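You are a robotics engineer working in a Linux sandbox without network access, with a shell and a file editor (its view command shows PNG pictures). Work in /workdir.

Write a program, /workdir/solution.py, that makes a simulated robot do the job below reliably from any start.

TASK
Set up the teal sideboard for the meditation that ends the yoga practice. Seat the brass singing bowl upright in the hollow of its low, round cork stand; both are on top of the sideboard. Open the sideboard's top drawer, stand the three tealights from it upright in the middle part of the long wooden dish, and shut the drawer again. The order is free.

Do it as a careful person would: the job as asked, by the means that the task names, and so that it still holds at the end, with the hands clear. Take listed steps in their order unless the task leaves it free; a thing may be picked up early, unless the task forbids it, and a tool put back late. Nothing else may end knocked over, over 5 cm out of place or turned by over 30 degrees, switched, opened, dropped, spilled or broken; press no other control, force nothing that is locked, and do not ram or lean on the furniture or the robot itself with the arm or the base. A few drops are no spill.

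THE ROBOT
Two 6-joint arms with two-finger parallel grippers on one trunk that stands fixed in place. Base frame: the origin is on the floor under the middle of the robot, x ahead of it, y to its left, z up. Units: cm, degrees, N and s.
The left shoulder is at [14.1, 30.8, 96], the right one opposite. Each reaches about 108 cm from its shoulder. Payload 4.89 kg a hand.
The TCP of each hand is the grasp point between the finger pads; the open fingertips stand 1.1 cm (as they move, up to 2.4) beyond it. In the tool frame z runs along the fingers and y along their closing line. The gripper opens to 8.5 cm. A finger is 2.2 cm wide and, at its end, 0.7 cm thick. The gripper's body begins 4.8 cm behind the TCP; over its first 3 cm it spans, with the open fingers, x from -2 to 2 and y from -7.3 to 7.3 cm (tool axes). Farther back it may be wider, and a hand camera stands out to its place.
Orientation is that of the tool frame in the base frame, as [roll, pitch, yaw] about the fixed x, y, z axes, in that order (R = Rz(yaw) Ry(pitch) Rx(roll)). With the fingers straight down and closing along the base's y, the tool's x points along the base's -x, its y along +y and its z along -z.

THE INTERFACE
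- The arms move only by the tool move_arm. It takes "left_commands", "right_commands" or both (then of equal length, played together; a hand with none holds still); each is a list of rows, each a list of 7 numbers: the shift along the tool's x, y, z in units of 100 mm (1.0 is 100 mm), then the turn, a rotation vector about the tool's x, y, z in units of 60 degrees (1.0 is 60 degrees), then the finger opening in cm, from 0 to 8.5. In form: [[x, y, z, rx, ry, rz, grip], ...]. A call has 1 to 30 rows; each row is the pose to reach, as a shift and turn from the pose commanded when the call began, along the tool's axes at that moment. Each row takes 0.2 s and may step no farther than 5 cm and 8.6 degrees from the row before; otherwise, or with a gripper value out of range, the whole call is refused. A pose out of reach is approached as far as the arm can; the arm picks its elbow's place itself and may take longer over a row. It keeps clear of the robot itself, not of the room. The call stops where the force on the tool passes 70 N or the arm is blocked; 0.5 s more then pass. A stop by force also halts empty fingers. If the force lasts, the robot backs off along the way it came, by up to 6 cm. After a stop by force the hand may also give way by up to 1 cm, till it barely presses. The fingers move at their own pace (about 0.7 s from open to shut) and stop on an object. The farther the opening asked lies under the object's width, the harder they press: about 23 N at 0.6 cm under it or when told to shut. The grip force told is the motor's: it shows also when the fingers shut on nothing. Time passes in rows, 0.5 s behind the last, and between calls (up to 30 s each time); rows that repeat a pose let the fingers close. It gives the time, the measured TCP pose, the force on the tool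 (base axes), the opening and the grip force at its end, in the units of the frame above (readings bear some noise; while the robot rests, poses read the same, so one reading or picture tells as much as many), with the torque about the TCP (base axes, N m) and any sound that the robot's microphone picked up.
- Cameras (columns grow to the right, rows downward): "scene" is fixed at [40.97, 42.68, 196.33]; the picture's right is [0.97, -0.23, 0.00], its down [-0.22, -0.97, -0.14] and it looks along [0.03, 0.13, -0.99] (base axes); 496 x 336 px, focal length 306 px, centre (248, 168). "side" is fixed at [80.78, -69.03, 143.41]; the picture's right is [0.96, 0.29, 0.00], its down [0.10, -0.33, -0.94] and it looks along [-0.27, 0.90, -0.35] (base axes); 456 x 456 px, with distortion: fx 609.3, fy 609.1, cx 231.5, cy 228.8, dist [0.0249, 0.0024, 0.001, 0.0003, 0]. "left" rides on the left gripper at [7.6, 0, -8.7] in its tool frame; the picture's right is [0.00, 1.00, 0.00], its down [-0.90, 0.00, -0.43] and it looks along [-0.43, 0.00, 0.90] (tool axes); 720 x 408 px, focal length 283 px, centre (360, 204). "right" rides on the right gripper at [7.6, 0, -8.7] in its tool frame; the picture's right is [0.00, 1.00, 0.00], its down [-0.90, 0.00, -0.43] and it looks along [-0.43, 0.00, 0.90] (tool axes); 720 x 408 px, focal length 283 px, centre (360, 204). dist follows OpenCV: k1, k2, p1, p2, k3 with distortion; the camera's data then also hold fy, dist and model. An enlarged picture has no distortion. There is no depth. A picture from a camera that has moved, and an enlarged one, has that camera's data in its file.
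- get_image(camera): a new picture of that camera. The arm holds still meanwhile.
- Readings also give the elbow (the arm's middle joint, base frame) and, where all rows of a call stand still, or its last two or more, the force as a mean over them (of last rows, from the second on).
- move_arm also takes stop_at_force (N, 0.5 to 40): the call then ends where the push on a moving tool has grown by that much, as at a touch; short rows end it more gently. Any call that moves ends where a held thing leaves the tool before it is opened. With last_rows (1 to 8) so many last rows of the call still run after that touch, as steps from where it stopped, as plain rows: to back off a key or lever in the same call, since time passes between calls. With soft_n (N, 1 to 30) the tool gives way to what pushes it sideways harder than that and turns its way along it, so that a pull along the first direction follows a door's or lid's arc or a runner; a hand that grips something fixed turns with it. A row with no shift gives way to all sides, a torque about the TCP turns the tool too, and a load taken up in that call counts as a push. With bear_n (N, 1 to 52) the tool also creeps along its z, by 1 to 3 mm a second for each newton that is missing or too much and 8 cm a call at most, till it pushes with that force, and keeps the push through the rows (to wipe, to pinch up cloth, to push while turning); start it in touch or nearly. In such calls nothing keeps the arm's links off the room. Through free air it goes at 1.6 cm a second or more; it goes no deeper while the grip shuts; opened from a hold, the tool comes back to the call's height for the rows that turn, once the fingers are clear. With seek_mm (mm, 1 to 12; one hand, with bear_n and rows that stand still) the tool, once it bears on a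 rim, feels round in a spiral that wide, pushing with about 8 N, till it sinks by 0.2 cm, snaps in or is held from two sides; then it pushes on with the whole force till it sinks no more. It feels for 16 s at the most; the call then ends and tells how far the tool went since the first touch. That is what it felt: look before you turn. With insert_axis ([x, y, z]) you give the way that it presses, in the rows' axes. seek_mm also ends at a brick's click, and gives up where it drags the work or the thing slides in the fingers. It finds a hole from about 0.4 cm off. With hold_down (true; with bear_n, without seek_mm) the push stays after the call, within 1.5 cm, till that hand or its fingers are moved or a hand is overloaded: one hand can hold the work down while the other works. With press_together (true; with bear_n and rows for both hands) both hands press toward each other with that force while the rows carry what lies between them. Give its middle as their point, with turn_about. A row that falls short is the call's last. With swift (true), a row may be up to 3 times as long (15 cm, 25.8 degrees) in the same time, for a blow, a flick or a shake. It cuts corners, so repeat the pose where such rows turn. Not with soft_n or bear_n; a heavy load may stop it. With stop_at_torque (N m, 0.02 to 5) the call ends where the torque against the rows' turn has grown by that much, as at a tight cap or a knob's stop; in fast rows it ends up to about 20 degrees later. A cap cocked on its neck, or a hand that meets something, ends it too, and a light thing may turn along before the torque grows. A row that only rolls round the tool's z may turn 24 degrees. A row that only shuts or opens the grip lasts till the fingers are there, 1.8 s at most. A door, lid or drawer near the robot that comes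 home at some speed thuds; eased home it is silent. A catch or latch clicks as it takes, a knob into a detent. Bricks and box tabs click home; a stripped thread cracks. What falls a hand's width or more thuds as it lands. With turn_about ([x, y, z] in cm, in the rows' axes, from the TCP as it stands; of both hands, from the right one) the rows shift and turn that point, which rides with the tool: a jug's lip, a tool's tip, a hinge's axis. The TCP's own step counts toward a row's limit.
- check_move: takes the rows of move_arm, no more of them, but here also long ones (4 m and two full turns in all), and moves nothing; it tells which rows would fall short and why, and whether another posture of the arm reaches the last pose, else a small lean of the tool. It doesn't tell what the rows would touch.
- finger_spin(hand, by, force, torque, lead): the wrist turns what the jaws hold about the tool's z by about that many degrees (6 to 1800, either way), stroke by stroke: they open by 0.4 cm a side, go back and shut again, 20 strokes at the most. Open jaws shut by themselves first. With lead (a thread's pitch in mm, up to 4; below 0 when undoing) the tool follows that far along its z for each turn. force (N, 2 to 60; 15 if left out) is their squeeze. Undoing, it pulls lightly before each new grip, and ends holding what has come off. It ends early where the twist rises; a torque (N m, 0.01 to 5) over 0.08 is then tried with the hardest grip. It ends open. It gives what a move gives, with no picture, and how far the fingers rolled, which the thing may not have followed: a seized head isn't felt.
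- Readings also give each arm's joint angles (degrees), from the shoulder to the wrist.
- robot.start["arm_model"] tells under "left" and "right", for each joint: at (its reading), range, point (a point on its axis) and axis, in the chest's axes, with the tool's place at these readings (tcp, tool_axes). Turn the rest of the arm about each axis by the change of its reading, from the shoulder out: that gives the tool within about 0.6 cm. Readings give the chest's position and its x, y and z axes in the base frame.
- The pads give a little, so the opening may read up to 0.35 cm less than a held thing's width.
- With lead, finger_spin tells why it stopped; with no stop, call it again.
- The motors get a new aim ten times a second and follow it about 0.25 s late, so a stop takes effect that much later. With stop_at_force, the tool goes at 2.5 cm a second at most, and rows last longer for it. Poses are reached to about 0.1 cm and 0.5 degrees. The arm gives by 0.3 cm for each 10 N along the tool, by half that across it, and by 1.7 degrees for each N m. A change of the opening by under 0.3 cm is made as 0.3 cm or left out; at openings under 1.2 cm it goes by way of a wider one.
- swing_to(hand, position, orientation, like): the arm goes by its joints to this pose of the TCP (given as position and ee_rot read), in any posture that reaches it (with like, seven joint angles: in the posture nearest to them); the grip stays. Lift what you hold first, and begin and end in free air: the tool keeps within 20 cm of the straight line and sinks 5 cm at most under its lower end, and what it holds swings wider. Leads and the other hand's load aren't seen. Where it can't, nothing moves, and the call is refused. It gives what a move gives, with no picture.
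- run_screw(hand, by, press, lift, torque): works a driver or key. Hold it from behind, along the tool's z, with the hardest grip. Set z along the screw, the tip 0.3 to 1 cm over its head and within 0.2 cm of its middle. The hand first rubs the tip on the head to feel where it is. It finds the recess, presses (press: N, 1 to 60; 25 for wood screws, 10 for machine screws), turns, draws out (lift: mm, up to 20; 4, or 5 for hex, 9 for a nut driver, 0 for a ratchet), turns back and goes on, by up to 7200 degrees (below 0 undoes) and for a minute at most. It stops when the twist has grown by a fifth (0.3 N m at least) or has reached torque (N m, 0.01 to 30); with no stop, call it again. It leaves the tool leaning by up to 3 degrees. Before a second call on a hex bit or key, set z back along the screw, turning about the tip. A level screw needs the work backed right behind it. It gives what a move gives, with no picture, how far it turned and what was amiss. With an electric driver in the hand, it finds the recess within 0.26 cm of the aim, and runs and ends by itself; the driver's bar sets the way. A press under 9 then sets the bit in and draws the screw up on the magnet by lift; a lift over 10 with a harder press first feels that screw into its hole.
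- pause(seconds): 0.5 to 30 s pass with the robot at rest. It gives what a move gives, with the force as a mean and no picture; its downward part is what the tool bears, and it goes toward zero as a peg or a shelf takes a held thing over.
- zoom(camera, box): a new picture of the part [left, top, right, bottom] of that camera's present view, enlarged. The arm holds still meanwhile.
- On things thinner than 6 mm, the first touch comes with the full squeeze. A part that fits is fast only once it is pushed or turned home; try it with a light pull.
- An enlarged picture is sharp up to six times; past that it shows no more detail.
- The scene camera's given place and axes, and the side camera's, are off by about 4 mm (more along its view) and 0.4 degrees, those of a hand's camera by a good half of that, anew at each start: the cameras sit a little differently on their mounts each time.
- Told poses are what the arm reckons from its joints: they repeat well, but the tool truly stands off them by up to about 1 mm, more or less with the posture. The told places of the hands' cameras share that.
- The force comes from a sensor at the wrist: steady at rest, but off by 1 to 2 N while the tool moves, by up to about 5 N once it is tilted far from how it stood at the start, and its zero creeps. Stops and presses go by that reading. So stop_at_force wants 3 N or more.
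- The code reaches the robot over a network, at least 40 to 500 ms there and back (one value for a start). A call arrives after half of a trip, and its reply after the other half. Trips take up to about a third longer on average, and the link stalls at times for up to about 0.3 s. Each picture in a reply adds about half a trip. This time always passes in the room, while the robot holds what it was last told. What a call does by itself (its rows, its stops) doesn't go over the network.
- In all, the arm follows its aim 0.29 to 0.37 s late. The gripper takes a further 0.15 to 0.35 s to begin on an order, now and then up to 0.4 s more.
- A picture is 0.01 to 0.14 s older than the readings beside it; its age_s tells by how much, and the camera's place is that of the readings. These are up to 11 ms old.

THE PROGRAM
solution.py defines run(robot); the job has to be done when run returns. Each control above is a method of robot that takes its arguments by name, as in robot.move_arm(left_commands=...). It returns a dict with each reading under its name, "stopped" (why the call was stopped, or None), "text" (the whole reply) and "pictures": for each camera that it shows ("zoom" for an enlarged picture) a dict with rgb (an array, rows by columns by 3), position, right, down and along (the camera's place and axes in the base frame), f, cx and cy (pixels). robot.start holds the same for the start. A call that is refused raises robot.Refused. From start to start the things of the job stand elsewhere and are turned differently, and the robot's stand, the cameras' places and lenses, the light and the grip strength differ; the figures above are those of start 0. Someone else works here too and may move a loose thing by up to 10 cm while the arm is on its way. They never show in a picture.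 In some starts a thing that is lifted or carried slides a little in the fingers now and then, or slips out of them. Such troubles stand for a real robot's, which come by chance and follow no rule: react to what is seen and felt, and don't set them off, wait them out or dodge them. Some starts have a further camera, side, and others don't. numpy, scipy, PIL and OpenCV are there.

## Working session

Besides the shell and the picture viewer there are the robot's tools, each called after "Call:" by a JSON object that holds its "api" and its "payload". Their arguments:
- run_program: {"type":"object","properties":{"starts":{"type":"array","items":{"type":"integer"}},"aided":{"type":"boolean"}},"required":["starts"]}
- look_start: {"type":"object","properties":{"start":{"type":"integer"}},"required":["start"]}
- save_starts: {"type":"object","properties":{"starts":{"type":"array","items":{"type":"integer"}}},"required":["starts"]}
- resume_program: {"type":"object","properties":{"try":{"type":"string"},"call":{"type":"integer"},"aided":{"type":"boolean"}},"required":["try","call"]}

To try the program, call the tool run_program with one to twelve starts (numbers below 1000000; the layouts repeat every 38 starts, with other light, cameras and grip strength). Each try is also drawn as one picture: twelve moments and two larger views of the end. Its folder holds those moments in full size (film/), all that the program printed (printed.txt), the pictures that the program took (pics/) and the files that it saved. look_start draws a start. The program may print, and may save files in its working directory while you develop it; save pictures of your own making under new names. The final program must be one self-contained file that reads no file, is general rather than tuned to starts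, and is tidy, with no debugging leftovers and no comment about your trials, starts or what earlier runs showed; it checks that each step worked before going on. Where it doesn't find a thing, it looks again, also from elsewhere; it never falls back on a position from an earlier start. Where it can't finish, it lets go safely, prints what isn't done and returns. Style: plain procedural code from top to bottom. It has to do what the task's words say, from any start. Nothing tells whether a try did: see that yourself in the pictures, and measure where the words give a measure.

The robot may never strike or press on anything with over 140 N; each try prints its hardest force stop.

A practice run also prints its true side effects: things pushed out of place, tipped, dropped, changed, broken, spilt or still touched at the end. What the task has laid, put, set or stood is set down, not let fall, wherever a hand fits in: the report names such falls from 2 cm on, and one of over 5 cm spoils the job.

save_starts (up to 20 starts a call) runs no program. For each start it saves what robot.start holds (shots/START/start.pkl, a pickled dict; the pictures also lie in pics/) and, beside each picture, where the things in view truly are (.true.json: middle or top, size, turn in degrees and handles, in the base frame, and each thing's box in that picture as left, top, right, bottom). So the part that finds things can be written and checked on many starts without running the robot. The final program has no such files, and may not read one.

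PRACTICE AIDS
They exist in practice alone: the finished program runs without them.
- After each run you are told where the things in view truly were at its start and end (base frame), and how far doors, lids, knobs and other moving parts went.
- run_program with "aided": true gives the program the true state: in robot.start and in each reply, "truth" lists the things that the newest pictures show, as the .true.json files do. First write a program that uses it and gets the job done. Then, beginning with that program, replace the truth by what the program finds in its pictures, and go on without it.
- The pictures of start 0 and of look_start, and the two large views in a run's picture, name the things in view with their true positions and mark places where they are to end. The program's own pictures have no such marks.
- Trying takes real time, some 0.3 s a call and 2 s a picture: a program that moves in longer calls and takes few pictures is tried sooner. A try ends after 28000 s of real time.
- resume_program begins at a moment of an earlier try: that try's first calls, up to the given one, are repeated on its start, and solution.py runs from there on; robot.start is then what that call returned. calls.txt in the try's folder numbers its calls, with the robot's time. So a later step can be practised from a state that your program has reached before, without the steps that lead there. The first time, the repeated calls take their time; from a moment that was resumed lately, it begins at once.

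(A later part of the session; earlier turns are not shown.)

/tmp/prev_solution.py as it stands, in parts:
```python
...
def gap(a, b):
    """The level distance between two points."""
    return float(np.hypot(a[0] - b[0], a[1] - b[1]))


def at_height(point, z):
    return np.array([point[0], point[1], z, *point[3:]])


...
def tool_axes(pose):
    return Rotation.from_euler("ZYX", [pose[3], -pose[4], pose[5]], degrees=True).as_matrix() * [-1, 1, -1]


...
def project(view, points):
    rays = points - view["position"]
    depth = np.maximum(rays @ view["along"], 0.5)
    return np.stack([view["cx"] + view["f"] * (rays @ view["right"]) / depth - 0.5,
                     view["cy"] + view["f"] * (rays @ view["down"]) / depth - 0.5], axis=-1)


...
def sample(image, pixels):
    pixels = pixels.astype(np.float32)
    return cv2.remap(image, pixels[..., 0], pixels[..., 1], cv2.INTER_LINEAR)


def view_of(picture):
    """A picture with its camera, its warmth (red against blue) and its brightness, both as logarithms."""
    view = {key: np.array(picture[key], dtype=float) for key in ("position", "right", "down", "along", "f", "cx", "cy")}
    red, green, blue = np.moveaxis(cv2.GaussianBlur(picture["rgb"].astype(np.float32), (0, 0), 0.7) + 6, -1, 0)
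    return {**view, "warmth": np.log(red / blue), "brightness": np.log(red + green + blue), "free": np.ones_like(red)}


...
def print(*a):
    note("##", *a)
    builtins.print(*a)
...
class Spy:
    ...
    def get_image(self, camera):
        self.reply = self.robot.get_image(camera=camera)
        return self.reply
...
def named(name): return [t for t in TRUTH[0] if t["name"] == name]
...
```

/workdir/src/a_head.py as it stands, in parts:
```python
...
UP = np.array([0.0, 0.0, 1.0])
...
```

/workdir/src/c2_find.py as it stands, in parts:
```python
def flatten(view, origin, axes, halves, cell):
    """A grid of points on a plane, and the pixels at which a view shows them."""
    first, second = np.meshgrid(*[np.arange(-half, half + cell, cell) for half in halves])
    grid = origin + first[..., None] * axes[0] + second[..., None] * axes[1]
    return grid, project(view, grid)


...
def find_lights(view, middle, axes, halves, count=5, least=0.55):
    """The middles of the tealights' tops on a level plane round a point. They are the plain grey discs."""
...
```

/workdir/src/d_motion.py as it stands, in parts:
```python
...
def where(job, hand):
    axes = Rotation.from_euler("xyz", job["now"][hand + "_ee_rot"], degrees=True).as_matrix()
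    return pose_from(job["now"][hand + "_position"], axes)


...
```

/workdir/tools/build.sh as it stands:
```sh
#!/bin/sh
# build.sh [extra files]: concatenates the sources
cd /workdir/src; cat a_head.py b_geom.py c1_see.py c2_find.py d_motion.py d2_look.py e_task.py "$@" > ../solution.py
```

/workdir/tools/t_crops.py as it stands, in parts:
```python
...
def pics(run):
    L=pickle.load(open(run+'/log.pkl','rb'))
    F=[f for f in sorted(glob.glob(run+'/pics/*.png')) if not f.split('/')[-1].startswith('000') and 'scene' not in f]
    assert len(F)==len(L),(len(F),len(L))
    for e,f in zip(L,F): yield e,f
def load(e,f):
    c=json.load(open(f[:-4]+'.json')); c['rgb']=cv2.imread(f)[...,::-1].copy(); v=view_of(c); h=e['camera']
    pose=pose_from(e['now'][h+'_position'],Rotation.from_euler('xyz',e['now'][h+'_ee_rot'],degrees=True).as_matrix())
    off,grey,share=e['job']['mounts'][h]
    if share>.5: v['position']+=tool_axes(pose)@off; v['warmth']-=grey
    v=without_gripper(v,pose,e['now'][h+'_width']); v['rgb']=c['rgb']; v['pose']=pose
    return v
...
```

Call:
{"api": "run_program", "payload": {"starts": [116,117,118,119,120,121], "aided": true}}

```text
start 116: the program ran to its end; ended at 544 s after 217 calls; force stops 0; side effects: none; picture: runs/035_start116/film.png
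truly, at the start (base frame, cm): singing bowl middle [88.0, 32.3, 94.7], turned -2.0 degrees; bowl ring top [96.3, 12.1, 91.3], turned -115.0 degrees; top drawer of the sideboard middle [78.1, -10.0, 78.3], slid to 0.0 (shut 0.0, open 24.0); long dish top [78.2, 0.5, 91.3], turned -90.0 degrees; round white shell middle [77.0, -34.8, 99.9], turned -165.0 degrees; lace runner middle [69.8, -12.3, 90.5], its own corners [[65.4, 41.9, 90.6], [64.9, -66.0, 90.6], [73.4, -66.5, 90.6], [73.8, 41.5, 90.6]], 100% lying open; candle glass middle [81.2, -24.2, 98.0], turned -90.0 degrees; pale blue candle middle [81.2, -24.2, 96.6], turned -90.0 degrees; small wooden plinth middle [77.5, -34.2, 93.6], turned -100.0 degrees
truly, at the end (base frame, cm): singing bowl middle [88.0, 32.3, 94.7], turned -2.0 degrees; bowl ring top [96.3, 12.1, 91.3], turned -115.0 degrees; top drawer of the sideboard middle [78.1, -10.0, 78.3], slid to 0.0 (shut 0.0, open 24.0); tealight middle [78.2, -5.5, 92.1], turned -63.0 degrees; long dish top [78.2, 0.5, 91.3], turned -90.0 degrees; tealight middle [78.1, 6.6, 92.1], turned 59.0 degrees; tealight middle [78.1, 0.6, 92.1], turned 119.0 degrees; white conch shell middle [77.7, -55.3, 96.8], turned -145.0 degrees; ink flower tile middle [81.6, 49.5, 98.7], turned -122.0 degrees
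truly, parts that move: top drawer of the sideboard slides from 0 (shut) to 240 (open) mm: 0 at the start, 0 to 240 on the way, 0 at the end; second drawer of the sideboard slides from 0 (shut) to 240 (open) mm: 0 at the start, 0 to 0 on the way, 0 at the end; middle drawer of the sideboard slides from 0 (shut) to 240 (open) mm: 0 at the start, 0 to 0 on the way, 0 at the end; left glass door of the sideboard turns from 0 (shut) to 105 (open) degrees: 0 at the start, 0 to 0 on the way, 0 at the end; right glass door of the sideboard turns from 0 (shut) to 105 (open) degrees: 0 at the start, 0 to 0 on the way, 0 at the end
Setback: dropped.
Setback: dropped.
Setback: dropped.

start 117: the program ran to its end; ended at 449 s after 195 calls; force stops 0; side effects: none; picture: runs/035_start117/film.png
truly, at the start (base frame, cm): singing bowl middle [92.4, 30.1, 94.7], turned -11.0 degrees; bowl ring top [94.1, 9.4, 91.3], turned 61.0 degrees; top drawer of the sideboard middle [78.1, -10.0, 78.3], slid to 0.0 (shut 0.0, open 24.0); long dish top [78.2, 0.5, 91.3], turned -90.0 degrees; round white shell middle [77.0, -34.8, 99.9], turned -165.0 degrees; lace runner middle [69.8, -12.3, 90.5], its own corners [[65.4, 41.9, 90.6], [64.9, -66.0, 90.6], [73.4, -66.5, 90.6], [73.8, 41.5, 90.6]], 100% lying open; candle glass middle [81.2, -24.2, 98.0], turned -90.0 degrees; pale blue candle middle [81.2, -24.2, 96.6], turned -90.0 degrees; small wooden plinth middle [77.5, -34.2, 93.6], turned -100.0 degrees; long wooden dish middle [78.2, 0.5, 93.0], turned -90.0 degrees
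truly, at the end (base frame, cm): singing bowl middle [92.4, 30.1, 94.7], turned -11.0 degrees; bowl ring top [94.1, 9.4, 91.3], turned 61.0 degrees; top drawer of the sideboard middle [78.1, -10.0, 78.3], slid to 0.0 (shut 0.0, open 24.0); tealight middle [78.1, 6.7, 92.1], turned 111.0 degrees; long dish top [78.2, 0.5, 91.3], turned -90.0 degrees; tealight middle [78.1, 0.9, 92.1], turned -99.0 degrees; tealight middle [78.3, -5.4, 92.1], turned -115.0 degrees; white conch shell middle [77.7, -55.3, 96.8], turned -145.0 degrees; ink flower tile middle [81.6, 49.5, 98.7], turned -122.0 degrees
truly, parts that move: top drawer of the sideboard slides from 0 (shut) to 240 (open) mm: 0 at the start, 0 to 240 on the way, 0 at the end; second drawer of the sideboard slides from 0 (shut) to 240 (open) mm: 0 at the start, 0 to 0 on the way, 0 at the end; middle drawer of the sideboard slides from 0 (shut) to 240 (open) mm: 0 at the start, 0 to 0 on the way, 0 at the end; left glass door of the sideboard turns from 0 (shut) to 105 (open) degrees: 0 at the start, 0 to 0 on the way, 0 at the end; right glass door of the sideboard turns from 0 (shut) to 105 (open) degrees: 0 at the start, 0 to 0 on the way, 0 at the end
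Setback: dropped.
Setback: dropped.
Setback: dropped.

start 118: the program ran to its end; ended at 652 s after 281 calls; force stops 0; side effects: tealight tipped; tealight was dropped, not set down; picture: runs/035_start118/film.png
truly, at the start (base frame, cm): singing bowl middle [91.4, 31.0, 94.7], turned 98.0 degrees; bowl ring top [93.2, 11.4, 91.3], turned 155.0 degrees; top drawer of the sideboard middle [78.1, -10.0, 78.3], slid to 0.0 (shut 0.0, open 24.0); long dish top [78.2, 0.5, 91.3], turned -90.0 degrees; lace runner middle [69.8, -12.3, 90.5], its own corners [[65.4, 41.9, 90.6], [64.9, -66.0, 90.6], [73.4, -66.5, 90.6], [73.8, 41.5, 90.6]], 100% lying open; ink flower tile middle [81.6, 49.5, 98.7], turned -122.0 degrees
truly, at the end (base frame, cm): singing bowl middle [91.4, 31.0, 94.7], turned 98.0 degrees; bowl ring top [93.2, 11.4, 91.3], turned 155.0 degrees; top drawer of the sideboard middle [78.1, -10.0, 78.3], slid to -0.0 (shut 0.0, open 24.0); tealight middle [78.1, -5.5, 92.1], turned 72.0 degrees; long dish top [78.2, 0.5, 91.3], turned -90.0 degrees; tealight middle [78.1, 6.5, 92.1], turned -5.0 degrees; white conch shell middle [77.7, -55.3, 96.8], turned -145.0 degrees; ink flower tile middle [81.6, 49.5, 98.7], turned -122.0 degrees
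truly, parts that move: top drawer of the sideboard slides from 0 (shut) to 240 (open) mm: 0 at the start, 0 to 240 on the way, -0 at the end; second drawer of the sideboard slides from 0 (shut) to 240 (open) mm: 0 at the start, 0 to 0 on the way, 0 at the end; middle drawer of the sideboard slides from 0 (shut) to 240 (open) mm: 0 at the start, 0 to 0 on the way, 0 at the end; right glass door of the sideboard turns from 0 (shut) to 105 (open) degrees: 0 at the start, 0 to 0 on the way, 0 at the end; left glass door of the sideboard turns from 0 (shut) to 105 (open) degrees: 0 at the start, 0 to 0 on the way, 0 at the end
Setback: dropped.
Setback: dropped.
Setback: there is no room for the hand at the tealight.
Setback: there is no room for the hand at the tealight.
Setback: there is no room for the hand at the tealight.
Setback: there is no room for the hand at the tealight.
Setback: there is no room for the hand at the tealight.
Setback: there is no room for the hand at the tealight.
Setback: there is no room for the hand at the tealight.
Setback: there is no room for the hand at the tealight.
Setback: there is no room for the hand at the tealight.
Setback: there is no room for the hand at the tealight.
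Setback: there is no room for the hand at the tealight.
Not done: only 2 of the 3 tealights stand in the dish's middle part.

start 119: the program ran to its end; ended at 427 s after 182 calls; force stops 0; side effects: none; picture: runs/035_start119/film.png
truly, at the start (base frame, cm): singing bowl middle [91.8, 31.2, 94.7], turned 177.0 degrees; bowl ring top [93.1, 12.0, 91.3], turned -132.0 degrees; top drawer of the sideboard middle [78.1, -10.0, 78.3], slid to 0.0 (shut 0.0, open 24.0); long dish top [78.2, 0.5, 91.3], turned -90.0 degrees; lace runner middle [69.8, -12.3, 90.5], its own corners [[65.4, 41.9, 90.6], [64.9, -66.0, 90.6], [73.4, -66.5, 90.6], [73.8, 41.5, 90.6]], 100% lying open
truly, at the end (base frame, cm): singing bowl middle [91.8, 31.2, 94.7], turned 177.0 degrees; bowl ring top [93.1, 12.0, 91.3], turned -132.0 degrees; top drawer of the sideboard middle [78.1, -10.0, 78.3], slid to 0.0 (shut 0.0, open 24.0); tealight middle [78.1, 0.8, 92.1], turned 172.0 degrees; long dish top [78.2, 0.5, 91.3], turned -90.0 degrees; tealight middle [78.1, -5.4, 92.1], turned -90.0 degrees; tealight middle [78.2, 6.8, 92.1], turned -2.0 degrees; white conch shell middle [77.7, -55.3, 96.8], turned -145.0 degrees; ink flower tile middle [81.6, 49.5, 98.7], turned -122.0 degrees
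truly, parts that move: top drawer of the sideboard slides from 0 (shut) to 240 (open) mm: 0 at the start, 0 to 240 on the way, 0 at the end; second drawer of the sideboard slides from 0 (shut) to 240 (open) mm: 0 at the start, 0 to 0 on the way, 0 at the end; middle drawer of the sideboard slides from 0 (shut) to 240 (open) mm: 0 at the start, 0 to 0 on the way, 0 at the end; right glass door of the sideboard turns from 0 (shut) to 105 (open) degrees: 0 at the start, 0 to 0 on the way, 0 at the end; left glass door of the sideboard turns from 0 (shut) to 105 (open) degrees: 0 at the start, 0 to 0 on the way, 0 at the end
Setback: dropped.
Setback: dropped.
Setback: dropped.
Setback: dropped.

start 120: the program ran to its end; ended at 539 s after 206 calls; force stops 0; side effects: tealight tipped; picture: runs/035_start120/film.png
truly, at the start (base frame, cm): singing bowl middle [87.1, 29.6, 94.7], turned 103.0 degrees; bowl ring top [89.2, 6.0, 91.3], turned 40.0 degrees; top drawer of the sideboard middle [73.1, -10.0, 78.3], slid to 0.0 (shut 0.0, open 24.0); long dish top [73.2, 0.5, 91.3], turned -90.0 degrees; round white shell middle [72.0, -34.8, 99.9], turned -165.0 degrees; lace runner middle [64.8, -12.3, 90.5], its own corners [[60.4, 41.9, 90.6], [59.9, -66.0, 90.6], [68.4, -66.5, 90.6], [68.8, 41.5, 90.6]], 100% lying open; candle glass middle [76.2, -24.2, 98.0], turned -90.0 degrees; pale blue candle middle [76.2, -24.2, 96.6], turned -90.0 degrees; small wooden plinth middle [72.5, -34.2, 93.6], turned -100.0 degrees; sailboat picture in the dark frame middle [88.5, -42.0, 107.8], turned -97.0 degrees; long wooden dish middle [73.2, 0.5, 93.0], turned -90.0 degrees; white conch shell middle [72.7, -55.3, 96.8], turned -145.0 degrees
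truly, at the end (base frame, cm): singing bowl middle [87.1, 29.6, 94.7], turned 103.0 degrees; bowl ring top [89.2, 6.0, 91.3], turned 40.0 degrees; top drawer of the sideboard middle [73.1, -10.0, 78.3], slid to -0.0 (shut 0.0, open 24.0); tealight middle [73.0, -5.5, 92.1], turned 152.0 degrees; long dish top [73.2, 0.5, 91.3], turned -90.0 degrees; tealight middle [73.1, 6.5, 92.1], turned 108.0 degrees; tealight middle [73.2, 0.7, 92.1], turned -19.0 degrees; white conch shell middle [72.7, -55.3, 96.8], turned -145.0 degrees; ink flower tile middle [76.6, 49.5, 98.7], turned -122.0 degrees; cork lid middle [87.5, 51.0, 126.6], turned -90.0 degrees; blue speckled glass ball middle [87.5, 51.0, 133.9], turned -90.0 degrees
truly, parts that move: top drawer of the sideboard slides from 0 (shut) to 240 (open) mm: 0 at the start, 0 to 240 on the way, -0 at the end; second drawer of the sideboard slides from 0 (shut) to 240 (open) mm: 0 at the start, 0 to 0 on the way, 0 at the end; middle drawer of the sideboard slides from 0 (shut) to 240 (open) mm: 0 at the start, 0 to 0 on the way, 0 at the end; left glass door of the sideboard turns from 0 (shut) to 105 (open) degrees: 0 at the start, 0 to 0 on the way, 0 at the end; right glass door of the sideboard turns from 0 (shut) to 105 (open) degrees: 0 at the start, 0 to 0 on the way, 0 at the end
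Setback: dropped.
Setback: dropped.
Setback: dropped.

start 121: the program ran to its end; ended at 365 s after 156 calls; force stops 0; side effects: none; picture: runs/035_start121/film.png
truly, at the start (base frame, cm): singing bowl middle [79.0, 26.0, 94.7], turned -90.0 degrees; bowl ring top [87.5, 7.9, 91.3], turned 34.0 degrees; top drawer of the sideboard middle [73.1, -15.0, 78.3], slid to 0.0 (shut 0.0, open 24.0); long dish top [73.2, -4.5, 91.3], turned -90.0 degrees; lace runner middle [64.8, -17.3, 90.5], its own corners [[60.4, 36.9, 90.6], [59.9, -71.0, 90.6], [68.4, -71.5, 90.6], [68.8, 36.5, 90.6]], 100% lying open; round white shell middle [72.0, -39.8, 99.9], turned -165.0 degrees
truly, at the end (base frame, cm): singing bowl middle [79.0, 26.0, 94.7], turned -90.0 degrees; bowl ring top [87.5, 7.9, 91.3], turned 34.0 degrees; top drawer of the sideboard middle [73.1, -15.0, 78.3], slid to -0.0 (shut 0.0, open 24.0); tealight middle [73.2, -10.5, 92.1], turned 35.0 degrees; long dish top [73.2, -4.5, 91.3], turned -90.0 degrees; tealight middle [73.0, 1.6, 92.1], turned -90.0 degrees; tealight middle [73.2, -4.4, 92.1], turned 69.0 degrees; white conch shell middle [72.7, -60.3, 96.8], turned -145.0 degrees; ink flower tile middle [76.6, 44.5, 98.7], turned -122.0 degrees; round white shell middle [72.0, -39.8, 99.9], turned -165.0 degrees; cork lid middle [87.5, 46.0, 126.6], turned -90.0 degrees
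truly, parts that move: top drawer of the sideboard slides from 0 (shut) to 240 (open) mm: 0 at the start, 0 to 240 on the way, -0 at the end; second drawer of the sideboard slides from 0 (shut) to 240 (open) mm: 0 at the start, 0 to 0 on the way, 0 at the end; middle drawer of the sideboard slides from 0 (shut) to 240 (open) mm: 0 at the start, 0 to 0 on the way, 0 at the end; left glass door of the sideboard turns from 0 (shut) to 105 (open) degrees: 0 at the start, 0 to 0 on the way, 0 at the end; right glass door of the sideboard turns from 0 (shut) to 105 (open) degrees: 0 at the start, 0 to 0 on the way, 0 at the end
Setback: dropped.
Setback: dropped.
Setback: dropped.
Setback: dropped.
```

```bash
cd /workdir && for r in 116 117 118 119 120 121; do echo == $r; grep -E "TOPPLED|FORCED|F rolled \[" runs/035_start$r/trace.txt | cut -c1-170 | uniq | head -16;  grep -E "F lights" runs/035_start$r/trace.txt | tail -1 | sed 's/.*true//'; done
```

```text
== 116
   TOPPLED False
## FORCED DROP light 1 3 [54.71, -4.27, 100.01]
   TOPPLED False
   TOPPLED True
## FORCED DROP light 1 8 [56.16, -9.85, 99.97]
## FORCED DROP light 2 1 [56.16, -9.85, 99.97]
   TOPPLED True
   TOPPLED False
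 [([78.2, -5.5, 92.1], 0), ([78.1, 6.6, 92.1], 0), ([78.1, 0.6, 92.1], 0)]
== 117
## FORCED DROP light 0 12 [52.52, -4.18, 100.03]
   TOPPLED False
## FORCED DROP light 0 9 [52.06, -18.79, 99.96]
## FORCED DROP light 1 1 [52.06, -18.79, 99.96]
   TOPPLED False
 [([78.1, 6.7, 92.1], 0), ([78.1, 0.9, 92.1], 0), ([78.3, -5.4, 92.1], 0)]
== 118
   TOPPLED False
## FORCED DROP light 1 8 [56.17, -9.96, 100.0]
## FORCED DROP light 2 1 [56.17, -9.96, 100.0]
   TOPPLED False
 [([78.1, -5.5, 92.1], 0), ([78.1, 6.5, 92.1], 0), ([87.8, 1.3, 76.4], 90)]
== 119
## FORCED DROP light 0 9 [53.9, -17.56, 100.0]
## FORCED DROP light 1 1 [53.9, -17.56, 100.0]
   TOPPLED False
## FORCED DROP light 1 8 [54.03, -7.28, 99.95]
## FORCED DROP light 2 1 [54.03, -7.28, 99.95]
   TOPPLED False
 [([78.1, 0.8, 92.1], 0), ([78.1, -5.4, 92.1], 0), ([78.2, 6.8, 92.1], 0)]
== 120
   TOPPLED False
## FORCED DROP light 1 8 [51.28, -10.08, 100.04]
## FORCED DROP light 2 1 [51.28, -10.08, 100.04]
   TOPPLED False
## FORCED DROP light 0 12 [48.06, -16.49, 100.01]
   TOPPLED False
 [([73.0, -5.5, 92.1], 0), ([73.1, 6.5, 92.1], 0), ([73.2, 0.7, 92.1], 180)]
== 121
## FORCED DROP light 0 9 [44.42, -15.82, 99.96]
## FORCED DROP light 1 1 [44.42, -15.82, 99.96]
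   TOPPLED False
## FORCED DROP light 1 8 [50.91, -15.62, 100.05]
## FORCED DROP light 2 1 [50.91, -15.62, 100.05]
   TOPPLED False
 [([73.2, -10.5, 92.1], 0), ([73.0, 1.6, 92.1], 0), ([73.2, -4.4, 92.1], 0)]
```

```bash
cd /workdir && cat > /tmp/v.py <<'E'
exec(open('/workdir/tools/t_crops.py').read().split("if __name__")[0])
ims=[]
P=[(e,f) for e,f in pics('runs/035_start120') if e['tag'].startswith('light_near')]
for e,f in P[-2:]:
    v=load(e,f); t=[t for t in e['truth'] if t['name']=='tealight' and t['centre'][2]<80]; print([(x['centre'],x['tilt']) for x in t])
    top=at_height(np.array(t[0]['centre']),76.05); s=find_lights(v,top,np.eye(3)[:2],(1.5,1.5),1)
    patch = sample(v["brightness"], flatten(v, s[0], np.eye(3), (0.6, 0.6), 0.05)[1]); print(s,np.abs(patch - cv2.medianBlur(patch, 5)).max())
    p=project(v,top); r=60
    ims.append(cv2.resize(v['rgb'][int(p[1]-r):int(p[1]+r),int(p[0]-r):int(p[0]+r)],(408,408),interpolation=cv2.INTER_CUBIC))
P=[(e,f) for e,f in pics('runs/035_start118') if e['tag'].startswith('look_into_drawer')]
ims.append(load(*P[-3])['rgb'])
cv2.imwrite('/tmp/v.png',(255*(np.hstack(ims)/255)**0.7).astype(np.uint8)[...,::-1])
E
python3 /tmp/v.py; grep -E "F lights|F rolled|look " runs/035_start118/trace.txt | sed -n '/no room/,$p' | head -3; tail -40 runs/035_start118/trace.txt | grep -E "F (lights|rolled)" | cut -c1-200 | head -5
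```

```text
[([46.1, -16.4, 75.3], 180)]
[array([ 46.14850073, -16.35336668,  76.05      ])] 0.04040432
[([46.1, -16.4, 75.3], 180)]
[array([ 46.17766947, -16.37847189,  76.05      ])] 0.072135925
   F lights [[78.17, 6.55, 92.95], [78.09, -5.47, 92.95]] ERR [[0.07, 0.05], [-0.01, 0.03]] true [([78.1, -5.5, 92.1], 0), ([78.1, 6.5, 92.1], 0), ([63.9, 1.3, 76.4], 90)]
   F rolled None [([63.9, 1.3, 76.4], 90)]
   F lights [] ERR [] true [([63.9, 1.3, 76.4], 90)]
   F lights [[65.11, 1.74, 76.05]] ERR [[1.21, 0.44]] true [([63.9, 1.3, 76.4], 90)]
   F lights [[77.95, -5.49, 92.95], [78.05, 6.52, 92.95]] ERR [[-0.15, 0.01], [-0.05, 0.02]] true [([78.1, -5.5, 92.1], 0), ([78.1, 6.5, 92.1], 0), ([87.8, 1.3, 76.4], 90)]
```

View /tmp/v.png

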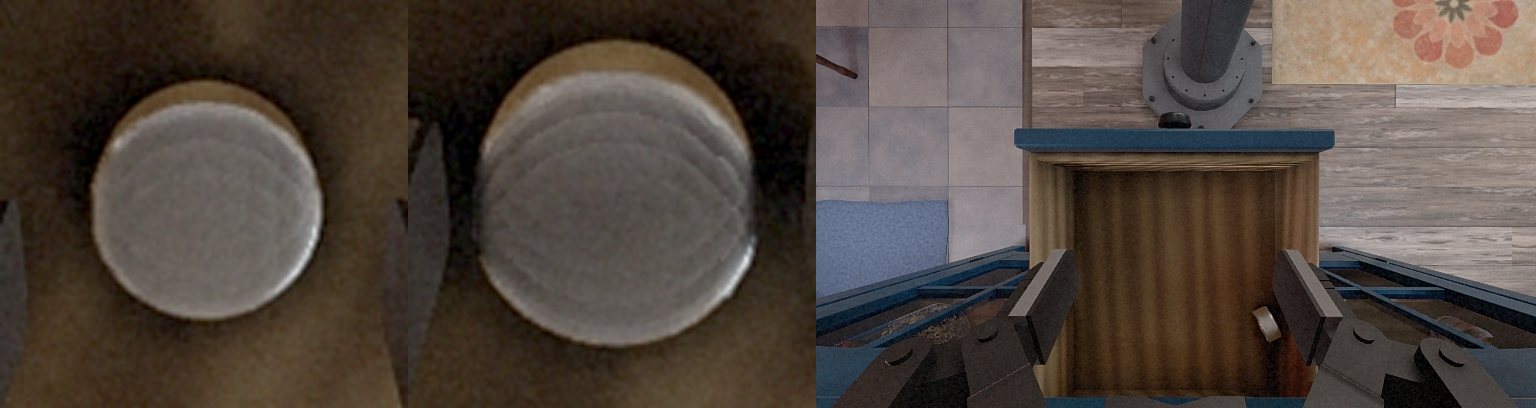

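```bash
cd /workdir && cat > src/x_zoom.py <<'E'

# ================= zoom collection: flips the first tealight, zooms at every near look
_light_near = light_near
ZOOMS = []
def light_near(robot, job, hand, light, tolerance):
    r = _light_near(robot, job, hand, light, tolerance)
    if tolerance < 1:
        pic = robot.get_image(camera=hand)["pictures"][hand]
        view = view_of(pic); view["position"] += tool_axes(where(job, hand)) @ job["mounts"][hand][0]
        p = project(view, r[0])
        z = robot.zoom(camera=hand, box=[int(p[0]) - 60, int(p[1]) - 34, int(p[0]) + 60, int(p[1]) + 34])["pictures"]["zoom"]
        t = min(named("tealight"), key=lambda t: gap(t["centre"], r[0]))
        ZOOMS.append(dict(pic=pic, zoom=z, light=r[0], position=view["position"], tilt=t["tilt"]))
        pickle.dump(ZOOMS, open("zooms.pkl", "wb"))
    return r
E
grep -n "^2[0-9] \|^3[0-9] " runs/035_start120/calls.txt | head -3; head -c 600 runs/035_start120/calls.txt; grep -n "get_image" runs/035_start120/calls.txt | tail -22 | cut -c1-80; grep -n "look " runs/035_start120/trace.txt | tail -22
```

```text
20:20 62.8 s move_arm
21:21 67.9 s move_arm
22:22 68.2 s get_image
1 0.2 s get_image
2 7.3 s move_arm
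3 10.0 s move_arm
4 10.2 s get_image
5 18.3 s move_arm
6 18.5 s get_image
7 21.2 s move_arm
8 24.3 s move_arm
9 24.5 s get_image
10 26.3 s move_arm
11 29.6 s move_arm
12 32.2 s move_arm
13 42.1 s move_arm
14 47.0 s move_arm
15 49.5 s move_arm
16 51.2 s move_arm
17 53.7 s move_arm
18 53.9 s get_image
19 57.1 s move_arm
20 62.8 s move_arm
21 67.9 s move_arm
22 68.2 s get_image
23 70.6 s move_arm
24 73.9 s move_arm
25 74.1 s get_image
26 79.9 s move_arm
27 82.5 s move_arm
28 86.1 s move_arm
29 86.3 s get_image
30 87.7 s move_arm
31 90.8 s move_arm
32 91.0 s get_94:94 225.5 s get_image
105:105 263.7 s get_image
107:107 266.9 s get_image
118:118 305.8 s get_image
120:120 308.8 s get_image
124:124 320.2 s get_image
127:127 325.1 s get_image
136:136 344.4 s get_image
139:139 350.2 s get_image
141:141 353.1 s get_image
152:152 391.6 s get_image
154:154 394.5 s get_image
165:165 433.4 s get_image
167:167 436.1 s get_image
171:171 446.6 s get_image
174:174 451.3 s get_image
179:179 462.9 s get_image
182:182 467.9 s get_image
187:187 478.5 s get_image
192:192 495.6 s get_image
201:201 525.4 s get_image
204:204 532.2 s get_image
132:93 look look_into_drawer/loose_lights
144:104 look look_into_drawer/stand_one_light
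147:106 look look_into_drawer/loose_lights
159:117 look look_into_drawer/stand_one_light
162:119 look look_into_drawer/loose_lights
167:123 look light_near/take_light
171:126 look light_near/take_light
183:135 look overview/stand_lights
188:138 look look_into_drawer/stand_one_light
191:140 look look_into_drawer/loose_lights
203:151 look look_into_drawer/stand_one_light
206:153 look look_into_drawer/loose_lights
218:164 look look_into_drawer/stand_one_light
221:166 look look_into_drawer/loose_lights
226:170 look light_near/take_light
230:173 look light_near/take_light
237:178 look lower_into_dish/stand_one_light
241:181 look lower_into_dish/stand_one_light
247:186 look stand_one_light/stand_lights
254:191 look look_at_knob/slide_drawer
264:200 look look_at_knob/slide_drawer
268:203 look overview/inspect
```

```bash
cd /workdir && cat > src/x_zoom.py <<'E'

def run(robot):
    import pickle
    now = robot.get_image(camera="right")
    pic = now["pictures"]["right"]
    view = view_of(pic)
    t = min([t for t in now["truth"] if t["name"] == "tealight"], key=lambda t: gap(t["centre"], robot.move_arm(right_commands=[[0,0,0,0,0,0,5.0]])["right_position"]))
    top = np.array(t["centre"]) + 0.75 * UP
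    p = project(view, top)
    out = dict(pic=pic, top=top, tilt=t["tilt"], zooms=[])
    for w, h in ((60, 34), (30, 30), (16, 16)):
        z = robot.zoom(camera="right", box=[int(p[0]) - w, int(p[1]) - h, int(p[0]) + w, int(p[1]) + h])
        print(z["pictures"]["zoom"]["rgb"].shape, z["pictures"]["zoom"]["f"], z["text"][:300])
        out["zooms"].append(z["pictures"]["zoom"])
    pickle.dump(out, open("zooms.pkl", "wb"))
E
tools/build.sh x_zoom.py; cat > /tmp/w.py <<'E'
exec(open('/workdir/tools/t_crops.py').read().split("if __name__")[0])
for run in ('runs/031_start110','runs/033_start310'):
  for e,f in pics(run):
    if e['tag'].startswith('light_near'):
        v=load(e,f); h=e['camera']; t=min([t for t in e['truth'] if t['name']=='tealight'],key=lambda t:gap(t['centre'],v['pose']))
        top=np.array(t['centre'])+0.75*UP
        if v['pose'][2]-top[2]>2.5: continue
        patch = sample(v["brightness"], flatten(v, top, np.eye(3), (0.6, 0.6), 0.05)[1]); print(run,e['call']+1,e['t'],h,t['tilt'],round(np.abs(patch - cv2.medianBlur(patch, 5)).max(),3))
E
python3 /tmp/w.py
```

```text
runs/031_start110 29 None right 0 0.07
runs/031_start110 149 None right 0 0.833
runs/031_start110 171 None right 0 0.889
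runs/031_start110 191 None right 180 0.02
runs/031_start110 214 None right 0 0.393
runs/033_start310 32 None right 0 1.277
runs/033_start310 55 None right 0 0.574
runs/033_start310 88 None right 0 0.941
```

Call:
{"api": "resume_program", "payload": {"try": "runs/035_start120", "call": 174, "aided": true}}

```text
start 120: the program ran to its end; ended at 454 s after 5 calls; force stops 0; side effects: tealight tipped; tealight was dropped, not set down; picture: runs/036_start120/film.png
truly, at the start (base frame, cm): singing bowl middle [87.1, 29.6, 94.7], turned 103.0 degrees; bowl ring top [89.2, 6.0, 91.3], turned 40.0 degrees; top drawer of the sideboard middle [73.1, -10.0, 78.3], slid to 0.0 (shut 0.0, open 24.0); long dish top [73.2, 0.5, 91.3], turned -90.0 degrees; round white shell middle [72.0, -34.8, 99.9], turned -165.0 degrees; lace runner middle [64.8, -12.3, 90.5], its own corners [[60.4, 41.9, 90.6], [59.9, -66.0, 90.6], [68.4, -66.5, 90.6], [68.8, 41.5, 90.6]], 100% lying open; candle glass middle [76.2, -24.2, 98.0], turned -90.0 degrees; pale blue candle middle [76.2, -24.2, 96.6], turned -90.0 degrees; small wooden plinth middle [72.5, -34.2, 93.6], turned -100.0 degrees; sailboat picture in the dark frame middle [88.5, -42.0, 107.8], turned -97.0 degrees; long wooden dish middle [73.2, 0.5, 93.0], turned -90.0 degrees; white conch shell middle [72.7, -55.3, 96.8], turned -145.0 degrees
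truly, at the end (base frame, cm): singing bowl middle [87.1, 29.6, 94.7], turned 103.0 degrees; bowl ring top [89.2, 6.0, 91.3], turned 40.0 degrees; top drawer of the sideboard middle [49.2, -10.0, 78.3], slid to 23.91 (shut 0.0, open 24.0); tealight middle [73.0, -5.5, 92.1], turned 152.0 degrees; long dish top [73.2, 0.5, 91.3], turned -90.0 degrees; tealight middle [73.1, 6.5, 92.1], turned 108.0 degrees; tealight middle [46.1, -16.4, 75.3], turned 11.0 degrees; lace runner middle [64.8, -12.3, 90.5], its own corners [[60.4, 41.9, 90.6], [59.9, -66.0, 90.6], [68.4, -66.5, 90.6], [68.8, 41.5, 90.6]], 100% lying open; second drawer of the sideboard middle [73.1, -10.0, 64.6], slid to 0.0 (shut 0.0, open 24.0); long wooden dish middle [73.2, 0.5, 93.0], turned -90.0 degrees; small wooden plinth middle [72.5, -34.2, 93.6], turned -100.0 degrees; pale blue candle middle [76.2, -24.2, 96.6], turned -90.0 degrees; candle glass middle [76.2, -24.2, 98.0], turned -90.0 degrees; middle drawer of the sideboard middle [73.1, -10.0, 50.7], slid to 0.0 (shut 0.0, open 24.0); round white shell middle [72.0, -34.8, 99.9], turned -165.0 degrees; ink flower tile middle [76.6, 49.5, 98.7], turned -122.0 degrees
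truly, parts that move: top drawer of the sideboard slides from 0 (shut) to 240 (open) mm: 0 at the start, 0 to 240 on the way, 239.1 at the end; second drawer of the sideboard slides from 0 (shut) to 240 (open) mm: 0 at the start, 0 to 0 on the way, 0 at the end; middle drawer of the sideboard slides from 0 (shut) to 240 (open) mm: 0 at the start, 0 to 0 on the way, 0 at the end; left glass door of the sideboard turns from 0 (shut) to 105 (open) degrees: 0 at the start, 0 to 0 on the way, 0 at the end; right glass door of the sideboard turns from 0 (shut) to 105 (open) degrees: 0 at the start, 0 to 0 on the way, 0 at the end
(408, 720, 3) 1697.6 6.00 times; it has an f, cx and cy of its own
(408, 720, 3) 1923.9 6.80 times; it has an f, cx and cy of its own
(408, 720, 3) 3607.4 12.75 times; it has an f, cx and cy of its own
```

Call:
{"api": "resume_program", "payload": {"try": "runs/031_start110", "call": 29, "aided": true}}

```text
start 110: the program ran to its end; ended at 86 s after 6 calls; force stops 0; side effects: none; picture: runs/037_start110/film.png
truly, at the start (base frame, cm): singing bowl middle [93.2, 22.5, 94.7], turned -176.0 degrees; bowl ring top [100.5, 3.2, 91.3], turned 24.0 degrees; top drawer of the sideboard middle [83.1, -20.0, 78.3], slid to 0.0 (shut 0.0, open 24.0); long dish top [83.2, -9.5, 91.3], turned -90.0 degrees; round white shell middle [82.0, -44.8, 99.9], turned -165.0 degrees; lace runner middle [74.8, -22.3, 90.5], its own corners [[70.4, 32.0, 90.6], [69.9, -76.0, 90.6], [78.4, -76.5, 90.6], [78.8, 31.5, 90.6]], 100% lying open; small wooden plinth middle [82.5, -44.2, 93.6], turned -100.0 degrees; candle glass middle [86.2, -34.2, 98.0], turned -90.0 degrees; pale blue candle middle [86.2, -34.2, 96.6], turned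 -90.0 degrees; sailboat picture in the dark frame middle [98.5, -52.0, 107.8], turned -97.0 degrees
truly, at the end (base frame, cm): singing bowl middle [93.2, 22.5, 94.7], turned -176.0 degrees; bowl ring top [100.5, 3.2, 91.3], turned 24.0 degrees; top drawer of the sideboard middle [59.1, -20.0, 78.3], slid to 24.0 (shut 0.0, open 24.0); tealight middle [55.2, -12.3, 75.3], turned 100.0 degrees; long dish top [83.2, -9.5, 91.3], turned -90.0 degrees; tealight middle [57.0, -20.0, 75.3], turned -90.0 degrees; tealight middle [59.2, -26.7, 75.3], turned -105.0 degrees; lace runner middle [74.8, -22.3, 90.5], its own corners [[70.4, 32.0, 90.6], [69.9, -76.0, 90.6], [78.4, -76.5, 90.6], [78.8, 31.5, 90.6]], 100% lying open; second drawer of the sideboard middle [83.1, -20.0, 64.6], slid to 0.0 (shut 0.0, open 24.0); long wooden dish middle [83.2, -9.5, 93.0], turned -90.0 degrees; small wooden plinth middle [82.5, -44.2, 93.6], turned -100.0 degrees; pale blue candle middle [86.2, -34.2, 96.6], turned -90.0 degrees; candle glass middle [86.2, -34.2, 98.0], turned -90.0 degrees; middle drawer of the sideboard middle [83.1, -20.0, 50.7], slid to 0.0 (shut 0.0, open 24.0); round white shell middle [82.0, -44.8, 99.9], turned -165.0 degrees; right glass door of the sideboard middle [72.5, -57.3, 52.2], turned to 0.0 degrees (shut 0.0, open 105.0)
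truly, parts that move: top drawer of the sideboard slides from 0 (shut) to 240 (open) mm: 0 at the start, 0 to 240 on the way, 240 at the end; second drawer of the sideboard slides from 0 (shut) to 240 (open) mm: 0 at the start, 0 to 0 on the way, 0 at the end; middle drawer of the sideboard slides from 0 (shut) to 240 (open) mm: 0 at the start, 0 to 0 on the way, 0 at the end; right glass door of the sideboard turns from 0 (shut) to 105 (open) degrees: 0 at the start, 0 to 0 on the way, 0 at the end
(408, 720, 3) 1697.6 6.00 times; it has an f, cx and cy of its own
(408, 720, 3) 1923.9 6.80 times; it has an f, cx and cy of its own
(408, 720, 3) 3607.4 12.75 times; it has an f, cx and cy of its own
```

```bash
cd /workdir && cat > /tmp/z.py <<'E'
exec(open('/workdir/tools/t_crops.py').read().split("if __name__")[0])
rows=[]
for f in sorted(glob.glob('runs/*/zooms.pkl')):
    o=pickle.load(open(f,'rb')); row=[]
    for pic in [o['pic']]+o['zooms'][:2]:
        v=view_of(pic); px=flatten(v,o['top'],np.eye(3),(2.2,2.2),0.0125)[1]
        row.append(sample(pic['rgb'],px))
        fine=sample(v['brightness'],flatten(v,o['top'],np.eye(3),(0.7,0.7),0.0125)[1])
        res=[]
        for s in (1,2,3):
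            b=cv2.GaussianBlur(fine,(0,0),s)[::3,::3]; res.append(round(float(np.abs(b-cv2.medianBlur(b,5))[2:-2,2:-2].max()),3)); res.append(round(float(np.abs(b-cv2.blur(b,(11,11)))[2:-2,2:-2].max()),3))
        print(f,o['tilt'],pic['f'],res)
    rows.append(np.hstack(row))
cv2.imwrite('/tmp/v.png',(255*(np.vstack(rows)/255)**0.7).astype(np.uint8)[...,::-1])
E
python3 /tmp/z.py
```

```text
runs/036_start120/zooms.pkl 180 282.9 [0.03, 0.049, 0.024, 0.042, 0.018, 0.035]
runs/036_start120/zooms.pkl 180 1697.6 [0.028, 0.064, 0.017, 0.052, 0.014, 0.053]
runs/036_start120/zooms.pkl 180 1923.9 [0.029, 0.064, 0.019, 0.063, 0.015, 0.062]
runs/037_start110/zooms.pkl 0 282.9 [0.12, 0.206, 0.101, 0.181, 0.078, 0.149]
runs/037_start110/zooms.pkl 0 1697.6 [0.442, 0.549, 0.243, 0.354, 0.151, 0.264]
runs/037_start110/zooms.pkl 0 1923.9 [0.553, 0.555, 0.286, 0.315, 0.145, 0.241]
```

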